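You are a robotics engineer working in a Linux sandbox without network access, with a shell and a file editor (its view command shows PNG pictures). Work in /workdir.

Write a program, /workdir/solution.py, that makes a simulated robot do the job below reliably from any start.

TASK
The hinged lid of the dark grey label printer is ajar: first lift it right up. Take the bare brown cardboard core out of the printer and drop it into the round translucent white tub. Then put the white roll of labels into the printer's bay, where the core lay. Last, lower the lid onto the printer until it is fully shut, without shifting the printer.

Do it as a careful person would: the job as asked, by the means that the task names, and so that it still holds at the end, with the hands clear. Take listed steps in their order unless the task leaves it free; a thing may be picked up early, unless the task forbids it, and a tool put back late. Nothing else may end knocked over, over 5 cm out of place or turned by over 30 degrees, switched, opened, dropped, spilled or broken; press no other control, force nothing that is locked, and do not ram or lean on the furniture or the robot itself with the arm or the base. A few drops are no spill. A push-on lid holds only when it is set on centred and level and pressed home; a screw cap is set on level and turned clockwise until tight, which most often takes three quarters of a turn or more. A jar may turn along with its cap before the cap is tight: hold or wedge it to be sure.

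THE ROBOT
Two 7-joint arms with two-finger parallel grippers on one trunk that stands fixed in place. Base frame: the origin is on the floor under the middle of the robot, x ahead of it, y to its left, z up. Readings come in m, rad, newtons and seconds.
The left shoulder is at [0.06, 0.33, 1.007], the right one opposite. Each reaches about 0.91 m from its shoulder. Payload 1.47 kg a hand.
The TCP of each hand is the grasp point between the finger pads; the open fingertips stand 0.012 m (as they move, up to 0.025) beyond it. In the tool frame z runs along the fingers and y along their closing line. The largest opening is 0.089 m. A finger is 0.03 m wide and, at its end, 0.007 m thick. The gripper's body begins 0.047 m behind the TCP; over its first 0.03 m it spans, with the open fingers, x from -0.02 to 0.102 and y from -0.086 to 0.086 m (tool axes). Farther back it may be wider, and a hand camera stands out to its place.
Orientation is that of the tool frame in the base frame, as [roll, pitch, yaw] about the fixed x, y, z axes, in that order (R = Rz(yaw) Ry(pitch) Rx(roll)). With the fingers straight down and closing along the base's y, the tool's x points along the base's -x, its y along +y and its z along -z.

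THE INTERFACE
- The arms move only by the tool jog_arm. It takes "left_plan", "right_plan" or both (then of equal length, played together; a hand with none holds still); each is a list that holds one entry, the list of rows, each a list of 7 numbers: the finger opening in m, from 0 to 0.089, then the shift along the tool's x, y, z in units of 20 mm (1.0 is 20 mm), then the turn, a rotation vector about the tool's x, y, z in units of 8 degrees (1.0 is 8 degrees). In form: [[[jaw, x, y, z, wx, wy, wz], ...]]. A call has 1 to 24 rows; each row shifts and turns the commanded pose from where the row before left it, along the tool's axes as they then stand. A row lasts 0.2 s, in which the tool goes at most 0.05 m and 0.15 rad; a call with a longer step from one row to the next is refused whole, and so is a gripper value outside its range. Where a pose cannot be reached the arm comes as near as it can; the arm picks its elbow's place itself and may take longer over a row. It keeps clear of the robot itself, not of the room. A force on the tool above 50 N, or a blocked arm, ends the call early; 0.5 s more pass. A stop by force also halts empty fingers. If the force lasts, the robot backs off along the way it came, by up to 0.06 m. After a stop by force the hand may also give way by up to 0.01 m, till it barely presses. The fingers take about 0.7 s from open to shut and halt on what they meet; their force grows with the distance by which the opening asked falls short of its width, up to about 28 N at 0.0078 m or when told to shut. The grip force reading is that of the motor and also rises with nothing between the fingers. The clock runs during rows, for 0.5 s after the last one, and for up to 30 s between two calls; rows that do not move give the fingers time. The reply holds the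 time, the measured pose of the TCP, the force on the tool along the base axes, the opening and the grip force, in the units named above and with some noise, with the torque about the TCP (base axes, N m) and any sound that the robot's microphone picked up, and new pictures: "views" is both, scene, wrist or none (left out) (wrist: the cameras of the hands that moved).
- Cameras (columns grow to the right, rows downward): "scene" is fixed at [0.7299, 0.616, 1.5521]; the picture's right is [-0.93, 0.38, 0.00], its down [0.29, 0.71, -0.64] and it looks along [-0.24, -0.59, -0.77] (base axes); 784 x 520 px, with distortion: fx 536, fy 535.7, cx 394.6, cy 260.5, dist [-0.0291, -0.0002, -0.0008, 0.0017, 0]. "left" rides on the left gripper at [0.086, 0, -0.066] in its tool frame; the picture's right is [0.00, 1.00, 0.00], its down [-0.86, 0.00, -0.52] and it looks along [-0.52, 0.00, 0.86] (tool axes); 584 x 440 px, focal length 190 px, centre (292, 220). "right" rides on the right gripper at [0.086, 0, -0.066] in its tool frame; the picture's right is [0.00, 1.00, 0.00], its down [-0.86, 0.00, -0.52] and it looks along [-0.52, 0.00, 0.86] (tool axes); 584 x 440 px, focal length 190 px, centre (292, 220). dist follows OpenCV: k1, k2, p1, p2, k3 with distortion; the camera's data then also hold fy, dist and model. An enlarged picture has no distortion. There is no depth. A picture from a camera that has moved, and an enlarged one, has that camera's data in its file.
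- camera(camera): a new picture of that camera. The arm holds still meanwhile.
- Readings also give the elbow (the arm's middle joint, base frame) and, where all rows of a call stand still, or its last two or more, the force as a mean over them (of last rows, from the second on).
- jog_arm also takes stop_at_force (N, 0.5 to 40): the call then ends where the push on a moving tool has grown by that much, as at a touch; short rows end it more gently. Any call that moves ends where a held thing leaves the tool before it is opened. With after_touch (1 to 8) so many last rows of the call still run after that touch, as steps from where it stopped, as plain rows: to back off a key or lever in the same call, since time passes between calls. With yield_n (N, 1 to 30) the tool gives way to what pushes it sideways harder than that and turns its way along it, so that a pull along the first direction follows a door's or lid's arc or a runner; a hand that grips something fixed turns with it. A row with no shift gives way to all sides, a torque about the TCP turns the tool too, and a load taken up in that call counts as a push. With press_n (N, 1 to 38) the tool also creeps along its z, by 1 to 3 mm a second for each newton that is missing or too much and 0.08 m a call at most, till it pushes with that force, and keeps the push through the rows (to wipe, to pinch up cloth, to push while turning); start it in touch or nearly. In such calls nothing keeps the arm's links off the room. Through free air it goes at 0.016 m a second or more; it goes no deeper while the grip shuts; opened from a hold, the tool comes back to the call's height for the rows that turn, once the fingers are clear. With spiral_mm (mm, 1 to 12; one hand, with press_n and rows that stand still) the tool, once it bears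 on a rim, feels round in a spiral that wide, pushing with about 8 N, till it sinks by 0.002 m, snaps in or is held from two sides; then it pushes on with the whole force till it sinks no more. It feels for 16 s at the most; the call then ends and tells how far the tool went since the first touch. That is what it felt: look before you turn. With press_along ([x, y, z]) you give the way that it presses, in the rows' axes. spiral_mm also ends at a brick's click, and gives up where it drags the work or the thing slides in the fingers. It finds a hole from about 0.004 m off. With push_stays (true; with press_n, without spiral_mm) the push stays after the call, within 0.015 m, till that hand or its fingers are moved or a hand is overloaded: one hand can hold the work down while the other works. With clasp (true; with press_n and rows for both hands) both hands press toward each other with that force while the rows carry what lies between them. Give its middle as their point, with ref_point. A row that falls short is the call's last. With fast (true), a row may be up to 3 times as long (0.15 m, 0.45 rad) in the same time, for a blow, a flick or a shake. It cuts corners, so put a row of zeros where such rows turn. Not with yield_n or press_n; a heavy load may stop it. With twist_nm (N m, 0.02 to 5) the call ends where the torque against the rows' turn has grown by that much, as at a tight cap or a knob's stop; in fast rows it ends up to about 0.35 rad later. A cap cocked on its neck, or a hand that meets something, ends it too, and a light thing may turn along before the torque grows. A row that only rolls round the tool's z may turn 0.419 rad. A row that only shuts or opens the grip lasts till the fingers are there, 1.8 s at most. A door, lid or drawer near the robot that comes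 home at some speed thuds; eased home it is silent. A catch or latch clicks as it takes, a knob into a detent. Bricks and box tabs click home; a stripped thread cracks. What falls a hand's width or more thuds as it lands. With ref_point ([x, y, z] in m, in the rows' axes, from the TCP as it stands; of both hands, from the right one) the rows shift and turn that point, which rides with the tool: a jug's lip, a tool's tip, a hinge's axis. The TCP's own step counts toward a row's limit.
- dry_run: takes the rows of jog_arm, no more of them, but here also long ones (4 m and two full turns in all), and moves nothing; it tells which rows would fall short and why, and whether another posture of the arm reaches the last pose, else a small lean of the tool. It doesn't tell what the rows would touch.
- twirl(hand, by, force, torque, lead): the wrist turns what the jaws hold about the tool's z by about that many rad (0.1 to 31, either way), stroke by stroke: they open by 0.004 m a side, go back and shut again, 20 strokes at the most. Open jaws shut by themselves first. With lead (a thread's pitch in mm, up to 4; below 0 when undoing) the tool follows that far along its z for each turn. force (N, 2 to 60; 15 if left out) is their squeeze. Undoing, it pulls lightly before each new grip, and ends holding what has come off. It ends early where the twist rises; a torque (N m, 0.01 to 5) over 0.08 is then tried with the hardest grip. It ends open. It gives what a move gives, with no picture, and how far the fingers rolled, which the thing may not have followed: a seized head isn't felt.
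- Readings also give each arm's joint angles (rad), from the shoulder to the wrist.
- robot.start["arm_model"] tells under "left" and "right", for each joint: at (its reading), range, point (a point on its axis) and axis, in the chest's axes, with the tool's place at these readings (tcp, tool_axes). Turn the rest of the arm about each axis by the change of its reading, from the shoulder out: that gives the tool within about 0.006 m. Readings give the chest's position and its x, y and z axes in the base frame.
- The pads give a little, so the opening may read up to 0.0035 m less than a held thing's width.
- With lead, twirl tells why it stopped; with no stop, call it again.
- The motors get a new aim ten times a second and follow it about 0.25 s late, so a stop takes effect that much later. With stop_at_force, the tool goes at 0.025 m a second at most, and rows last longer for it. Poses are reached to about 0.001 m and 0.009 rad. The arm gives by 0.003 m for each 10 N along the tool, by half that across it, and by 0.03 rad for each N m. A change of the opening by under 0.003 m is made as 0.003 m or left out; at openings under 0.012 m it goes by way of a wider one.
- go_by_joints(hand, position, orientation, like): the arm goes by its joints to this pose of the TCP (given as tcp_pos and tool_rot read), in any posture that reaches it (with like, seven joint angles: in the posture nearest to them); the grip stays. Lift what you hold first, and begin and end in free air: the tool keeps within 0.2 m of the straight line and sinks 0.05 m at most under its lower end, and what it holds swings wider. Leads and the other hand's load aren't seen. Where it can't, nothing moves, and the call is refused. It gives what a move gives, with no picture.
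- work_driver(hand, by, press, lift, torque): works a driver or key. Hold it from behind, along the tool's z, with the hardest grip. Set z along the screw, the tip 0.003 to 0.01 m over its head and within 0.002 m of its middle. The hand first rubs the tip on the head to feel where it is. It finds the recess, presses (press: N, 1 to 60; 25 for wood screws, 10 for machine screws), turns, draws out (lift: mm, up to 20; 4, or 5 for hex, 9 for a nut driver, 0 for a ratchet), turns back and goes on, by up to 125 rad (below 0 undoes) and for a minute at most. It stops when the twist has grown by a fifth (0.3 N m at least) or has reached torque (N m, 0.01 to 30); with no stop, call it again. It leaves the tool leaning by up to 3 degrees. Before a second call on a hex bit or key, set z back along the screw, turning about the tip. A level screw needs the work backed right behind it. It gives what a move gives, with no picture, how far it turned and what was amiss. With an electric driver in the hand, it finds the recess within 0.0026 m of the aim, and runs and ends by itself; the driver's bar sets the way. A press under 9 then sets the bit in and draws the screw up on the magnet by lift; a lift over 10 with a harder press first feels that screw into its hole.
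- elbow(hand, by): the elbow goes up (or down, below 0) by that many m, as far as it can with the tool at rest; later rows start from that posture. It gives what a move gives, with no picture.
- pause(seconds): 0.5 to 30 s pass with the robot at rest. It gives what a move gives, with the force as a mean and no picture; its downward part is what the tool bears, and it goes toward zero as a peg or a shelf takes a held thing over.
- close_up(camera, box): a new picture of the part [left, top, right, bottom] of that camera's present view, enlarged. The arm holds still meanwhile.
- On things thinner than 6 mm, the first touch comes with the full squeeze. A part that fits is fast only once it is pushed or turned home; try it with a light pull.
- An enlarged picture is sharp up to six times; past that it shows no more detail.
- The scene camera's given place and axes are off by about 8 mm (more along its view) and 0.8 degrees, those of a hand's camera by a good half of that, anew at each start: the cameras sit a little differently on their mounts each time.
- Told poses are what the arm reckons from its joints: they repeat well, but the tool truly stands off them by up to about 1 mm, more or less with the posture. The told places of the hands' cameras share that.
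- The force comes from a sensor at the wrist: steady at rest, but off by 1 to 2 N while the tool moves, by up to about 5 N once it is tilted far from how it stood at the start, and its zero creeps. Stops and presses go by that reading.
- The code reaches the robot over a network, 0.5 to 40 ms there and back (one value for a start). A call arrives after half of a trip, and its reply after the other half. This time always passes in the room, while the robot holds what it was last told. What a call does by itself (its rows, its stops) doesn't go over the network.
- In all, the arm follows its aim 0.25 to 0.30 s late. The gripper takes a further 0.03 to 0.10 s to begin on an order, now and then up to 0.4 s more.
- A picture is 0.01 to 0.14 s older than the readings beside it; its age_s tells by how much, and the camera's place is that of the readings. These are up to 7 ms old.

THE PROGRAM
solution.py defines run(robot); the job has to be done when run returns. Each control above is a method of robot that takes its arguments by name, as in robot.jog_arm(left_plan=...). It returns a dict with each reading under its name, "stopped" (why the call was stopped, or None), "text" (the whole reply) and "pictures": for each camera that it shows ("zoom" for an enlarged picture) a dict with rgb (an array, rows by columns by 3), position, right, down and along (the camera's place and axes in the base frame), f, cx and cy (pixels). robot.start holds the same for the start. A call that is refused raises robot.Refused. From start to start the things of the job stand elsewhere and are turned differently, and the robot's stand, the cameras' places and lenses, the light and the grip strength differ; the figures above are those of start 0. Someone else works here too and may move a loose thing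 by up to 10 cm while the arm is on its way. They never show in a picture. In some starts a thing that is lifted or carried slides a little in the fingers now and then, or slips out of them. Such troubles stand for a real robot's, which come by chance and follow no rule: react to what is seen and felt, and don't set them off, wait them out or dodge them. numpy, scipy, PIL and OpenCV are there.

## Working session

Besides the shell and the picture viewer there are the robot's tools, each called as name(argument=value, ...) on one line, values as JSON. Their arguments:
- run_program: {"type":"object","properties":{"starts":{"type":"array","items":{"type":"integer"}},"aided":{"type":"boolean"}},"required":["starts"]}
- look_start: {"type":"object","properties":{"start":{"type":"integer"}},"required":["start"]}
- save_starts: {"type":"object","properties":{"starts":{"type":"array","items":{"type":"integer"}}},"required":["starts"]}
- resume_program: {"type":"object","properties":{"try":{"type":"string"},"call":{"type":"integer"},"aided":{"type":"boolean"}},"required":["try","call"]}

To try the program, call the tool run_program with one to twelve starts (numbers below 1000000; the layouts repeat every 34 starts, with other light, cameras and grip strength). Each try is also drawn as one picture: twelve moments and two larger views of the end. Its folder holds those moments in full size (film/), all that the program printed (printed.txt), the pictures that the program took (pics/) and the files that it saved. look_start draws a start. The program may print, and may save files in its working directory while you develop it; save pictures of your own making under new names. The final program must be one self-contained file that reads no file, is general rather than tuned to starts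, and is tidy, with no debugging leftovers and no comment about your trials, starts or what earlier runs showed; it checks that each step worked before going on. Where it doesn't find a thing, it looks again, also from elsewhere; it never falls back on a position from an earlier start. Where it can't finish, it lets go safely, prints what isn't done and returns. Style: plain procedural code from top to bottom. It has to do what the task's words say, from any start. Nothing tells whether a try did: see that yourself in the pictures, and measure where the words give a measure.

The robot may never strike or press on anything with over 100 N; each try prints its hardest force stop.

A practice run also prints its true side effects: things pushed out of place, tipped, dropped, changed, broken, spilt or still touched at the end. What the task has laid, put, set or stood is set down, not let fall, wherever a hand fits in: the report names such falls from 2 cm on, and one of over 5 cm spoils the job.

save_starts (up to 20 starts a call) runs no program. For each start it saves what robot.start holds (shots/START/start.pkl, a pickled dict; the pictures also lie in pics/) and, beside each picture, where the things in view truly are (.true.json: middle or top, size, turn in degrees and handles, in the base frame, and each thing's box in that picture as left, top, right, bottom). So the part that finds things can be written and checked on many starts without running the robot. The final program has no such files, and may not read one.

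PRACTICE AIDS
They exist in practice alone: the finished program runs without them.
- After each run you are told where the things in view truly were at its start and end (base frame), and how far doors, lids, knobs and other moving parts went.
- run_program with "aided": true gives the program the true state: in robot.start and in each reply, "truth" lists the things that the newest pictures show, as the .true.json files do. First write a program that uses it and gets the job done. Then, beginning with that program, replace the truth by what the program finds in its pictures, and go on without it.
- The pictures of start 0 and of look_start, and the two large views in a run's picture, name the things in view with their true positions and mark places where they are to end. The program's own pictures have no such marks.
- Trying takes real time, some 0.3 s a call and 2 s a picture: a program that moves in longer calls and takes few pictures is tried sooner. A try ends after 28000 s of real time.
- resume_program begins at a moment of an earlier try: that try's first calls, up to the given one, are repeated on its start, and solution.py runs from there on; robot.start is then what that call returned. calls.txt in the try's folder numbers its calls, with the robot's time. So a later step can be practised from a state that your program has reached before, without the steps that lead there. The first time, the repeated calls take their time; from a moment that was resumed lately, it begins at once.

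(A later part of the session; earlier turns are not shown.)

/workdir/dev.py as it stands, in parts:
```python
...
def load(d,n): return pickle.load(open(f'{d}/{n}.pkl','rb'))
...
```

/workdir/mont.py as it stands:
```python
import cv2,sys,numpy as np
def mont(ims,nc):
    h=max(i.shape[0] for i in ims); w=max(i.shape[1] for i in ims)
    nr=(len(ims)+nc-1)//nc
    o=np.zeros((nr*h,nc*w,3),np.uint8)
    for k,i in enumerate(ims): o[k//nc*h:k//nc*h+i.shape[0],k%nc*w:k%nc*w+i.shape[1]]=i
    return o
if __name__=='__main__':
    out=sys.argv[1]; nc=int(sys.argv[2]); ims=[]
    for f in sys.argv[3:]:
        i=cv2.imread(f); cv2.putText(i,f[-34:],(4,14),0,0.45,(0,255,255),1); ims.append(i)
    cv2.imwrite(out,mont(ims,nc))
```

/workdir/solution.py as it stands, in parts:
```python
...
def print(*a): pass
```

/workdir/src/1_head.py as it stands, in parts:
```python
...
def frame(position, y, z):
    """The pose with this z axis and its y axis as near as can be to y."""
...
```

```bash
cd /workdir && ls runs && sed -n '/^def run/,$p' solution.py && sed -n '/^def run/,$p' runs/005*/solution.py && cut -c1-330 runs/005*/printed.txt | head -40; python3 - <<'E'
import pickle
d=pickle.load(open('/workdir/shots/0/start.pkl','rb'))
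print({k:v for k,v in d.items() if k not in('pictures','text')})
print({k:(v if k!='rgb' else v.shape) for k,v in d['pictures']['scene'].items()})
E
```

```text
002_start0
003_start0
004_start0
005_start0
006_start1
007_start10
007_start12
007_start16
007_start19
007_start3
007_start5
007_start7
007_start8
def run(robot):
    S['robot']=robot; S['r']=robot.start; S['model']=robot.start['arm_model']
    T=truth(robot.start); pickle.dump(robot.start,open('start.pkl','wb'))
    sc=robot.start['pictures']['scene']
    piv=np.array(T['printer lid']['pivot']); u=unit(T['printer lid']['axis']); v=np.cross(UP,u)
    def lean(a): a=np.radians(a); return frame(-UP*np.cos(a)-v*np.sin(a),u)
    for h,sg in (('left',-1),('right',1)):
        for i in range(4):
            S['r']=robot.jog_arm(**{h+'_plan':[[[0.089,0,0,0,0,0,sg*2.25]]*4+[[0.089,0,0,0,0,0,0]]]}); show(h,'roll')
            snap(h,'f%s%d'%(h[0],i),[132,170,452,411])
    h='left'
    cam=np.array([0.086,0,-0.066])
    R=lean(10)
    goj(h,piv+v*0.25+UP*0.25-R@cam,R)
    for i,(a,cu,cv,cz) in enumerate([(10,0.10,0.2,0.19),(10,0,0.19,0.17)]):
        R=lean(a)
        move(h,[(piv+u*cu+v*cv+UP*cz-R@cam,R)],0.089,still=1,views='wrist',tag='view')
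        snap('left','c%d'%i,box_at(S['r']['pictures']['left'],piv+v*0.085,0.11))
    roll=np.array(T['thin used label roll']['centre']); R=lean(15)
    move(h,[(roll+UP*0.19+v*0.07,R)],0.089,still=1)
    snap('left','r0')
    tub=np.array(T['weighing tub']['centre'])
    if tub[1]>-0.16:
        move(h,[(piv+v*0.12+UP*0.14,R),(tub+UP*0.17+v*0.02,R)],0.089,still=1)
        snap('left','t0')
def print(*a): pass
def run(robot):
    S['robot']=robot; S['r']=robot.start; h='left'
    p,R=pose(h)
    for f in (12,16,20,25,30,36):
        move(h,[(p-UP*0.015,R)],0.0,step=0.001,stop_at_force=f,views='scene',tag='press %d'%f); st()
        if truth(S['r'])['printer lid']['now']<1: break
    print(S['r']['text'], list(S['r'].keys()))
    move(h,[(p+UP*0.05,R)],0.0,views='scene'); st()
    move(h,[(p+UP*0.002,R)],0.0,step=0.01)
    move(h,[(p-UP*0.012,R)],0.0,step=0.001,stop_at_force=3,views='scene',tag='feel'); st()
    move(h,[(p+UP*0.09,R)],0.0,views='scene'); st()
    snap('scene','a3',box_at(S['r']['pictures']['scene'],p-UP*0.04,0.1))
press 12 t 107.9 p [0.6671, 0.0684, 0.8624] F [-0.2, -0.2, 2.5] T [0.04, 0.04, 0.0] w 0.0 g 22.3 q [0.621, 0.798, -0.335, 1.223, 0.255, 1.164, 2.637] stop stopped in row 12 (left hand): the force on the tool changed by as much as was asked; the commanded pose now lies on the row's line, as far along as the tool got []
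    err [-0.2 -0.1 14.9] [ 0.47 -0.17  0.  ]
       {'printer l': (2.5, [0.683, 0.052, 0.83]), 'bare labe': (-135.0, [0.533, -0.008, 0.761]), 'thin used': (45.0, [0.681, 0.054, 0.786]), 'label pri': (-135.0, [0.657, 0.078, 0.787])}
press 16 t 111.2 p [0.6671, 0.0686, 0.8623] F [-0.5, -0.2, 3.3] T [0.06, 0.05, 0.01] w 0.0 g 21.7 q [0.616, 0.796, -0.332, 1.223, 0.26, 1.164, 2.632] stop stopped in row 14 (left hand): the force on the tool changed by as much as was asked; the commanded pose now lies on the row's line, as far along as the tool got []
    err [-0.2  0.1 14.8] [0.06 0.   0.  ]
       {'printer l': (2.4, [0.683, 0.052, 0.83]), 'bare labe': (-135.0, [0.533, -0.008, 0.761]), 'thin used': (45.0, [0.681, 0.054, 0.786]), 'label pri': (-135.0, [0.657, 0.078, 0.787])}
press 20 t 114.9 p [0.6666, 0.0693, 0.8592] F [-0.9, 0.4, 1.6] T [0.04, 0.03, 0.01] w 0.0 g 22.3 q [0.616, 0.798, -0.332, 1.23, 0.26, 1.157, 2.63] stop stopped in row 15 (left hand): the force on the tool changed by as much as was asked; the commanded pose now lies on the row's line, as far along as the tool got ['heard: click']
    err [-0.7  0.8 11.7] [-0.06 -0.11  0.  ]
       {'printer l': (0.3, [0.683, 0.053, 0.828]), 'bare labe': (-135.0, [0.533, -0.008, 0.761]), 'thin used': (45.0, [0.681, 0.054, 0.786]), 'label pri': (-135.0, [0.657, 0.078, 0.787])}
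clock: 114.9
left_tcp_pos: [0.6666, 0.0693, 0.8592]
left_tool_rot: [-3.136, -0.002, 2.356]
left_force: [-0.9, 0.4, 1.6]
left_ft_torque: [0.04, 0.03, 0.01]
left_gripper_width: 0.0
left_finger_force: 22.3
left_joint angles: [0.616, 0.798, -0.332, 1.23, 0.26, 1.157, 2.63]
left_elbow: [0.269, 0.2031, 1.176]
right_tcp_pos: [0.3732, -0.1184, 1.0702]
right_tool_rot: [3.141, 0.0, 3.142]
right_force: [0.3, 0.4, -0.3]
right_ft_torque: [-0.06, 0.04, 0.0]
right_gripper_width: 0.0888
right_finger_force: 0.1
right_joint angles: [0.955, -0.361, -0.297, 2.087, -0.105, 1.401, -2.449]
right_elbow: [0.04, -0.3849, 1.2987]
left joints allow a turn about the tool's z of: [6.109, -0.524]
chest position: [-0.0001, 0.0001, 1.0071]
chest axes: [[1.0, 0.0, 0.0001], [0.0, 1.0, 0.0], [-0.0001, 0.0, 1.0]]
heard: click
stopped in row 15 (left hand): the force on the tool changed by as much as was asked; the commanded pose now lies on the row's line, as far along as the tool got ['stopped', 'text', 'clock', 'left_tcp_pos', 'left_tool_rot', 'left_force', 'left_ft_torque', 'left_gripper_width', 'left_finger_force', 'left_joint angles', 'left_elbo
 t 115.9 p [0.6677, 0.0676, 0.9123] F [0.3, -0.4, -0.1] T [0.07, 0.04, 0.01] w 0.0 g 21.7 q [0.609, 0.764, -0.339, 1.131, 0.246, 1.286, 2.646] stop None []
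    err [ 0.4 -0.9 -0.2] [0.06 0.   0.  ]
       {'printer l': (-0.0, [0.683, 0.053, 0.828]), 'bare labe': (-135.0, [0.533, -0.008, 0.761]), 'thin used': (45.0, [0.681, 0.054, 0.786]), 'label pri': (-135.0, [0.657, 0.078, 0.787])}
 t 117.5 p [0.6674, 0.0684, 0.8639] F [0.0, -0.2, -0.2] T [0.03, 0.01, 0.01] w 0.0 g 21.4 q [0.616, 0.796, -0.332, 1.22, 0.26, 1.169, 2.632] stop None []
    err [ 0.1 -0.1 -0.6] [-0.06  0.    0.  ]
feel t 119.9 p [0.6675, 0.0685, 0.8585] F [0.0, 0.0, 0.4] T [0.0, 0.0, 0.01] w 0.0 g 21.9 q [0.616, 0.801, -0.33, 1.223, 0.262, 1.159, 2.63] stop stopped in row 9 (left hand): the force on the tool changed by as much as was asked; the commanded pose now lies on the row's line, as far along as the tool got []
    err [0.2 0.  8. ] [0.06 0.   0.  ]
       {'printer l': (-0.0, [0.683, 0.053, 0.828]), 'bare labe': (-135.0, [0.533, -0.008, 0.761]), 'thin used': (45.0, [0.681, 0.054, 0.786]), 'label pri': (-135.0, [0.657, 0.078, 0.787])}
 t 121.2 p [0.6668, 0.0689, 0.9522] F [0.2, -0.2, 0.0] T [0.04, 0.02, 0.01] w 0.0 g 22.1 q [0.597, 0.749, -0.342, 1.04, 0.239, 1.388, 2.653] stop None []
{'stopped': None, 'clock': 0.0, 'left_tcp_pos': [0.3264, 0.2158, 1.1575], 'left_tool_rot': [-3.14, 0.0, 3.141], 'left_force': [0.0, 0.0, 0.0], 'left_ft_torque': [0.0, 0.0, 0.0], 'left_gripper_width': 0.0888, 'left_finger_force': 0.0, 'left_joint angles': [1.107, -0.663, -0.414, 2.0, -0.253, 1.754, -2.416], 'left_elbow': [0.0149, 0.4671, 1.2681], 'right_tcp_pos': [0.3733, -0.1184, 1.0702], 'right_tool_rot': [3.141, 0.0, 3.142], 'right_force': [0.0, 0.0, 0.0], 'right_ft_torque': [0.0, 0.0, 0.0], 'right_gripper_width': 0.0888, 'right_finger_force': 0.1, 'right_joint angles': [0.955, -0.361, -0.298, 2.087, -0.105, 1.401, -2.449], 'right_elbow': [0.04, -0.3849, 1.2987], 'chest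 position': [-0.0001, 0.0001, 1.0071], 'chest axes': [[1.0, 0.0, 0.0], [0.0, 1.0, 0.0], [0.0, 0.0, 1.0]], 'arm_model': {'left': {'at': [1.10602, -0.6627, -0.41294, 2.00085, -0.25255, 1.75318, -2.41588], 'range': [[-3.05433, 3.05433], [-2.02458, 2.05949], [-3.05433, 3.05433], [-0.05236, 3.15905], [-3.05433, 3.05433], [-1.65806, 3.10669], [-3.05433, 3.05433]], 'point': [[0.06, 0.33, 0.0], [0.06, 0.33, 0.0], [-0.0208, 0.4911, 0.231], [0.015, 0.4667, 0.2606], [0.2695, 0.267, 0.3972], [0.2695, 0.267, 0.3972], [0.3264, 0.2163, 0.3004]], 'axis': [[0.0, 0.0, -1.0], [0.8939, 0.4483, 0.0], [0.2758, -0.55, -0.7883], [0.6769, 0.6934, -0.2469], [-0.7353, 0.6524, -0.1837], [0.6639, 0.7478, -0.0013], [-0.0009, 0.0025, 1.0]], 'slides': [False, False, False, False, False, False, False], 'tcp': [0.3265, 0.2159, 0.1506], 'tool_axes': [[-1.0, 0.0003, -0.0009], [0.0003, 1.0, -0.0025], [0.0009, -0.0025, -1.0]]}, 'right': {'at': [0.95557, -0.36093, -0.2981, 2.08776, -0.10542, 1.40098, -2.448], 'range': [[-3.05433, 3.05433], [-2.02458, 2.05949], [-3.05433, 3.05433], [-0.05236, 3.15905], [-3.05433, 3.05433], [-1.65806, 3.10669], [-3.05433, 3.05433]], 'point': [[0.06, -0.33, 0.0], [0.06, -0.33, 0.0], [0.0003, -0.4145, 0.2741], [0.04, -0.385, 0.2918], [0.3148, -0.1672, 0.3099], [0.3148, -0.1672, 0.3099], [0.3732, -0.1186, 0.2129]], 'axis': [[0.0, 0.0, 1.0], [-0.8166, 0.5772, 0.0], [-0.2038, -0.2883, 0.9356], [-0.6221, 0.7761, 0.1037], [0.7579, 0.6301, -0.169], [-0.6393, 0.769, 0.0], [0.0001, 0.0001, -1.0]], 'slides': [False, False, False, False, False, False, False], 'tcp': [0.3733, -0.1186, 0.0631], 'tool_axes': [[-1.0, 0.0, -0.0001], [0.0, 1.0, 0.0001], [0.0001, 0.0001, -1.0]]}}}
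{'position': array([0.7299, 0.616 , 1.5521]), 'right': array([-0.9258,  0.378 ,  0.    ]), 'down': array([ 0.2918,  0.7147, -0.6356]), 'along': array([-0.2403, -0.5884, -0.772 ]), 'f': 536.0, 'cx': 394.6, 'cy': 260.5, 'fy': 535.7, 'dist': array([-0.0291, -0.0002, -0.0008,  0.0017,  0.    ]), 'model': 'radial', 'age_s': 0.037, 'rgb': (520, 784, 3)}
```

```bash
cd /workdir && cut -c1-200 runs/004*/printed.txt | grep -v "^    err" | sed -n '1,75p' | sed -e 's/ q \[[^]]*\]//' -e 's/ T \[[^]]*\]//' ; python3 - <<'E'
from dev import *
d='runs/007_start3'
for n in ('c0','c1','r0'):
    D=load(d,n); p=D['pic']; t=frame(p['position'],p['down'],p['along'])@inv(CAMERA)
    R=Rotation.from_euler('xyz',D['read']['left_tool_rot']).as_matrix()
    print(Rotation.from_matrix(R.T@t[:3,:3]).as_rotvec(degrees=True))
E
```

```text
ik [0.38 0.52 0.   1.35 0.   1.28 2.73] 0.0
 t 6.5 p [0.6329, 0.1025, 0.9637] F [0.2, 0.0, -0.1] w 0.0888 g 0.2 stop None []
 t 8.3 p [0.6093, 0.1276, 0.9177] F [-0.4, -0.1, 0.4] w 0.0 g 22.9 stop None []
 t 10.5 p [0.6324, 0.1029, 0.8677] F [-0.4, 0.1, 0.3] w 0.0 g 22.6 stop None []
 t 14.5 p [0.7086, 0.0279, 0.9237] F [-0.5, -0.4, 0.2] w 0.0 g 23.1 stop None []
end t 17.7 p [0.7161, 0.0217, 0.9205] F [-0.9, 0.3, 0.4] w 0.0 g 21.7 stop stopped in row 14 (left hand): the force on the tool
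       {'printer l': (105.0, [0.73, 0.006, 0.871]), 'bare labe': (-135.0, [0.682, 0.054, 0.778]), 'thin used': (-123.0, [0.738, 0.291, 0.766]), 'label pri': (-135.0, [0.657, 0.078, 0.787])}
 t 19.7 p [0.6472, 0.0885, 0.9635] F [0.3, 0.5, 0.1] w 0.0 g 22.6 stop None []
view t 20.7 p [0.6369, 0.0988, 0.9477] F [0.0, 0.1, -0.3] w 0.0885 g 0.0 stop None []
view t 23.4 p [0.6181, 0.1168, 0.9785] F [0.0, 0.0, -0.1] w 0.0888 g 0.1 stop None []
view t 26.2 p [0.6099, 0.1257, 0.9603] F [-0.3, -0.1, 0.1] w 0.0888 g 0.0 stop None []
view t 28.4 p [0.6654, 0.0701, 0.9729] F [0.2, 0.1, -0.1] w 0.0888 g 0.0 stop None ['left hand out of reach, approached as fa
view t 30.5 p [0.6425, 0.1415, 0.961] F [-0.3, -0.2, -0.1] w 0.0888 g 0.1 stop None []
view t 33.8 p [0.5902, 0.1378, 0.9785] F [0.1, 0.0, 0.0] w 0.0888 g 0.1 stop None []
view t 38.0 p [0.5952, 0.0419, 0.9274] F [0.1, 0.5, -0.2] w 0.0888 g 0.1 stop None []
 t 39.6 p [0.6758, 0.0594, 0.8574] F [0.0, -0.3, -0.4] w 0.0627 g 0.0 stop None []
down t 43.1 p [0.6799, 0.0552, 0.8] F [-0.2, -0.1, 0.0] w 0.0624 g 0.0 stop stopped in row 13 (left hand): the force on the tool
       {'printer l': (105.0, [0.73, 0.006, 0.871]), 'bare labe': (-135.0, [0.682, 0.054, 0.778]), 'thin used': (-123.0, [0.738, 0.291, 0.766]), 'label pri': (-135.0, [0.657, 0.078, 0.787])}
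grip t 44.5 p [0.6791, 0.0559, 0.7999] F [-0.1, 0.0, 0.1] w 0.0516 g 6.9 stop None []
       {'printer l': (105.0, [0.73, 0.006, 0.871]), 'bare labe': (-135.0, [0.682, 0.054, 0.777]), 'thin used': (-123.0, [0.738, 0.291, 0.766]), 'label pri': (-135.0, [0.657, 0.078, 0.787])}
up t 47.1 p [0.674, 0.0631, 0.8964] F [-0.1, 0.1, -0.2] w 0.0516 g 7.1 stop None []
       {'printer l': (105.0, [0.73, 0.006, 0.871]), 'bare labe': (-135.0, [0.677, 0.061, 0.874]), 'thin used': (-123.0, [0.738, 0.291, 0.766]), 'label pri': (-135.0, [0.657, 0.078, 0.787])}
over t 49.3 p [0.53, -0.0056, 0.8947] F [-0.2, -0.1, 0.0] w 0.0516 g 7.2 stop None []
       {'printer l': (105.0, [0.73, 0.006, 0.871]), 'bare labe': (-135.0, [0.533, -0.008, 0.873]), 'thin used': (-123.0, [0.738, 0.291, 0.766]), 'label pri': (-135.0, [0.657, 0.078, 0.787])}
in t 52.5 p [0.5308, -0.0062, 0.8295] F [0.0, -0.2, -0.2] w 0.0516 g 7.5 stop None []
       {'printer l': (105.0, [0.73, 0.006, 0.871]), 'bare labe': (-135.0, [0.533, -0.008, 0.807]), 'thin used': (-123.0, [0.738, 0.291, 0.766]), 'label pri': (-135.0, [0.657, 0.078, 0.787])}
drop t 54.1 p [0.5308, -0.0062, 0.8295] F [-0.1, -0.2, 0.0] w 0.06 g 0.0 stop None []
       {'printer l': (105.0, [0.73, 0.006, 0.871]), 'bare labe': (-135.0, [0.533, -0.008, 0.761]), 'thin used': (-123.0, [0.738, 0.291, 0.766]), 'label pri': (-135.0, [0.657, 0.078, 0.787])}
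 t 55.5 p [0.5295, -0.0058, 0.9456] F [0.0, -0.1, 0.1] w 0.06 g 0.1 stop None []
       {'printer l': (105.0, [0.73, 0.006, 0.871]), 'bare labe': (-135.0, [0.533, -0.008, 0.761]), 'thin used': (-123.0, [0.738, 0.291, 0.766]), 'label pri': (-135.0, [0.657, 0.078, 0.787])}
 t 60.5 p [0.7322, 0.2835, 0.9386] F [0.1, -0.1, -0.2] w 0.0801 g 0.1 stop None ['left hand out of reach, approached as far as
       {'printer l': (105.0, [0.73, 0.006, 0.871]), 'bare labe': (-135.0, [0.533, -0.008, 0.761]), 'thin used': (-123.0, [0.738, 0.291, 0.766]), 'label pri': (-135.0, [0.657, 0.078, 0.787])}
 t 62.5 p [0.7402, 0.2904, 0.81] F [0.3, -0.1, 0.0] w 0.0801 g 0.0 stop None []
down t 64.5 p [0.7386, 0.2901, 0.7787] F [0.1, -0.1, -0.1] w 0.0801 g 0.0 stop None []
       {'printer l': (105.0, [0.73, 0.006, 0.871]), 'bare labe': (-135.0, [0.533, -0.008, 0.761]), 'thin used': (-123.0, [0.738, 0.291, 0.766]), 'label pri': (-135.0, [0.657, 0.078, 0.787])}
grip t 66.1 p [0.7384, 0.2902, 0.7786] F [0.0, 0.0, -0.2] w 0.0519 g 27.5 stop None []
       {'printer l': (105.0, [0.73, 0.006, 0.871]), 'bare labe': (-135.0, [0.533, -0.008, 0.761]), 'thin used': (-123.0, [0.738, 0.291, 0.766]), 'label pri': (-135.0, [0.657, 0.078, 0.787])}
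over t 72.8 p [0.675, 0.0617, 0.8873] F [0.2, 0.3, -0.6] w 0.0519 g 27.4 stop None []
       {'printer l': (105.0, [0.73, 0.006, 0.871]), 'bare labe': (-135.0, [0.533, -0.008, 0.761]), 'thin used': (45.0, [0.675, 0.062, 0.871]), 'label pri': (-135.0, [0.657, 0.078, 0.787])}
down t 76.8 p [0.6811, 0.0539, 0.8041] F [0.0, -0.1, -0.4] w 0.0519 g 26.9 stop None []
touch t 78.5 p [0.6807, 0.0544, 0.8024] F [0.1, 0.0, 0.1] w 0.0519 g 27.8 stop stopped in row 6 (left hand): the force on the to
       {'printer l': (105.0, [0.73, 0.006, 0.871]), 'bare labe': (-135.0, [0.533, -0.008, 0.761]), 'thin used': (45.0, [0.68, 0.055, 0.786]), 'label pri': (-135.0, [0.657, 0.078, 0.787])}
release t 79.9 p [0.6808, 0.0543, 0.8024] F [0.0, -0.1, -0.2] w 0.06 g 0.1 stop None []
       {'printer l': (105.0, [0.73, 0.006, 0.871]), 'bare labe': (-135.0, [0.533, -0.008, 0.761]), 'thin used': (45.0, [0.681, 0.054, 0.786]), 'label pri': (-135.0, [0.657, 0.078, 0.787])}
 t 83.1 p [0.6746, 0.0613, 0.9732] F [0.0, 0.2, -0.5] w 0.06 g 0.2 stop None []
       {'printer l': (105.0, [0.73, 0.006, 0.871]), 'bare labe': (-135.0, [0.533, -0.008, 0.761]), 'thin used': (45.0, [0.681, 0.054, 0.786]), 'label pri': (-135.0, [0.657, 0.078, 0.787])}
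 t 84.8 p [0.7356, 0.0011, 1.002] F [-0.5, -0.1, 0.1] w 0.0 g 22.3 stop None []
behind t 88.3 p [0.7595, -0.0233, 0.9398] F [-0.5, -0.2, 0.2] w 0.0 g 22.1 stop None []
       {'printer l': (105.0, [0.73, 0.006, 0.871]), 'bare labe': (-135.0, [0.533, -0.008, 0.761]), 'thin used': (45.0, [0.681, 0.054, 0.786]), 'label pri': (-135.0, [0.657, 0.078, 0.787])}
110 t 90.0 p [0.7427, -0.0075, 0.9478] F [0.1, -0.6, 1.1] w 0.0 g 22.0 stop None []
       {'printer l': (101.6, [0.728, 0.008, 0.871]), 'bare labe': (-135.0, [0.533, -0.008, 0.761]), 'thin used': (45.0, [0.681, 0.054, 0.786]), 'label pri': (-135.0, [0.657, 0.078, 0.787])}
95 t 91.4 p [0.7252, 0.01, 0.9486] F [-0.2, -0.4, -0.3] w 0.0 g 21.9 stop None []
       {'printer l': (86.3, [0.718, 0.017, 0.874]), 'bare labe': (-135.0, [0.533, -0.008, 0.761]), 'thin used': (45.0, [0.681, 0.054, 0.786]), 'label pri': (-135.0, [0.657, 0.078, 0.787])}
80 t 92.8 p [0.7107, 0.0257, 0.9461] F [-0.1, -0.2, 0.1] w 0.0 g 21.9 stop None []
       {'printer l': (74.0, [0.711, 0.024, 0.873]), 'bare labe': (-135.0, [0.533, -0.008, 0.761]), 'thin used': (45.0, [0.681, 0.054, 0.786]), 'label pri': (-135.0, [0.657, 0.078, 0.787])}
65 t 94.2 p [0.6968, 0.0398, 0.9332] F [0.1, -0.3, 0.1] w 0.0 g 21.7 stop None []
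       {'printer l': (58.3, [0.702, 0.033, 0.868]), 'bare labe': (-135.0, [0.533, -0.008, 0.761]), 'thin used': (45.0, [0.681, 0.054, 0.786]), 'label pri': (-135.0, [0.657, 0.078, 0.787])}
50 t 95.6 p [0.6853, 0.0504, 0.9187] F [-0.1, -0.1, 0.1] w 0.0 g 21.9 stop None []
       {'printer l': (42.9, [0.694, 0.041, 0.861]), 'bare labe': (-135.0, [0.533, -0.008, 0.761]), 'thin used': (45.0, [0.681, 0.054, 0.786]), 'label pri': (-135.0, [0.657, 0.078, 0.787])}
35 t 97.0 p [0.6764, 0.0605, 0.9004] F [0.0, 0.1, -0.2] w 0.0 g 21.7 stop None []
       {'printer l': (28.1, [0.688, 0.047, 0.851]), 'bare labe': (-135.0, [0.533, -0.008, 0.761]), 'thin used': (45.0, [0.681, 0.054, 0.786]), 'label pri': (-135.0, [0.657, 0.078, 0.787])}
20 t 98.4 p [0.67, 0.0652, 0.8796] F [0.0, -0.1, -0.1] w 0.0 g 22.5 stop None []
       {'printer l': (14.0, [0.685, 0.051, 0.84]), 'bare labe': (-135.0, [0.533, -0.008, 0.761]), 'thin used': (45.0, [0.681, 0.054, 0.786]), 'label pri': (-135.0, [0.657, 0.078, 0.787])}
10 t 99.6 p [0.667, 0.0686, 0.8639] F [0.0, 0.0, -0.1] w 0.0 g 21.9 stop None []
       {'printer l': (3.1, [0.683, 0.052, 0.831]), 'bare labe': (-135.0, [0.533, -0.008, 0.761]), 'thin used': (45.0, [0.681, 0.054, 0.786]), 'label pri': (-135.0, [0.657, 0.078, 0.787])}
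press t 101.0 p [0.6676, 0.0687, 0.8622] F [0.2, -0.2, 0.4] w 0.0 g 21.5 stop stopped in row 4 (left hand): the force on the tool
       {'printer l': (2.6, [0.683, 0.052, 0.83]), 'bare labe': (-135.0, [0.533, -0.008, 0.761]), 'thin used': (45.0, [0.681, 0.054, 0.786]), 'label pri': (-135.0, [0.657, 0.078, 0.787])}
press t 102.7 p [0.6675, 0.0688, 0.8622] F [0.2, -0.3, 0.9] w 0.0 g 21.8 stop stopped in row 6 (left hand): the force on the tool
       {'printer l': (2.6, [0.683, 0.052, 0.83]), 'bare labe': (-135.0, [0.533, -0.008, 0.761]), 'thin used': (45.0, [0.681, 0.054, 0.786]), 'label pri': (-135.0, [0.657, 0.078, 0.787])}
press t 105.0 p [0.6674, 0.0688, 0.8621] F [0.2, -0.2, 1.8] w 0.0 g 21.3 stop stopped in row 9 (left hand): the force on the too
       {'printer l': (2.5, [0.683, 0.052, 0.83]), 'bare labe': (-135.0, [0.533, -0.008, 0.761]), 'thin used': (45.0, [0.681, 0.054, 0.786]), 'label pri': (-135.0, [0.657, 0.078, 0.787])}
 t 106.4 p [0.6464, 0.088, 0.9441] F [0.2, 0.0, 0.1] w 0.0 g 22.3 stop None []
       {'printer l': (2.6, [0.683, 0.052, 0.83]), 'bare labe': (-135.0, [0.533, -0.008, 0.761]), 'thin used': (45.0, [0.681, 0.054, 0.786]), 'label pri': (-135.0, [0.657, 0.078, 0.787])}
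[-0.03 -0.03  0.08]
[-0.06 -0.02 -0.01]
[-0.05  0.03  0.06]
```

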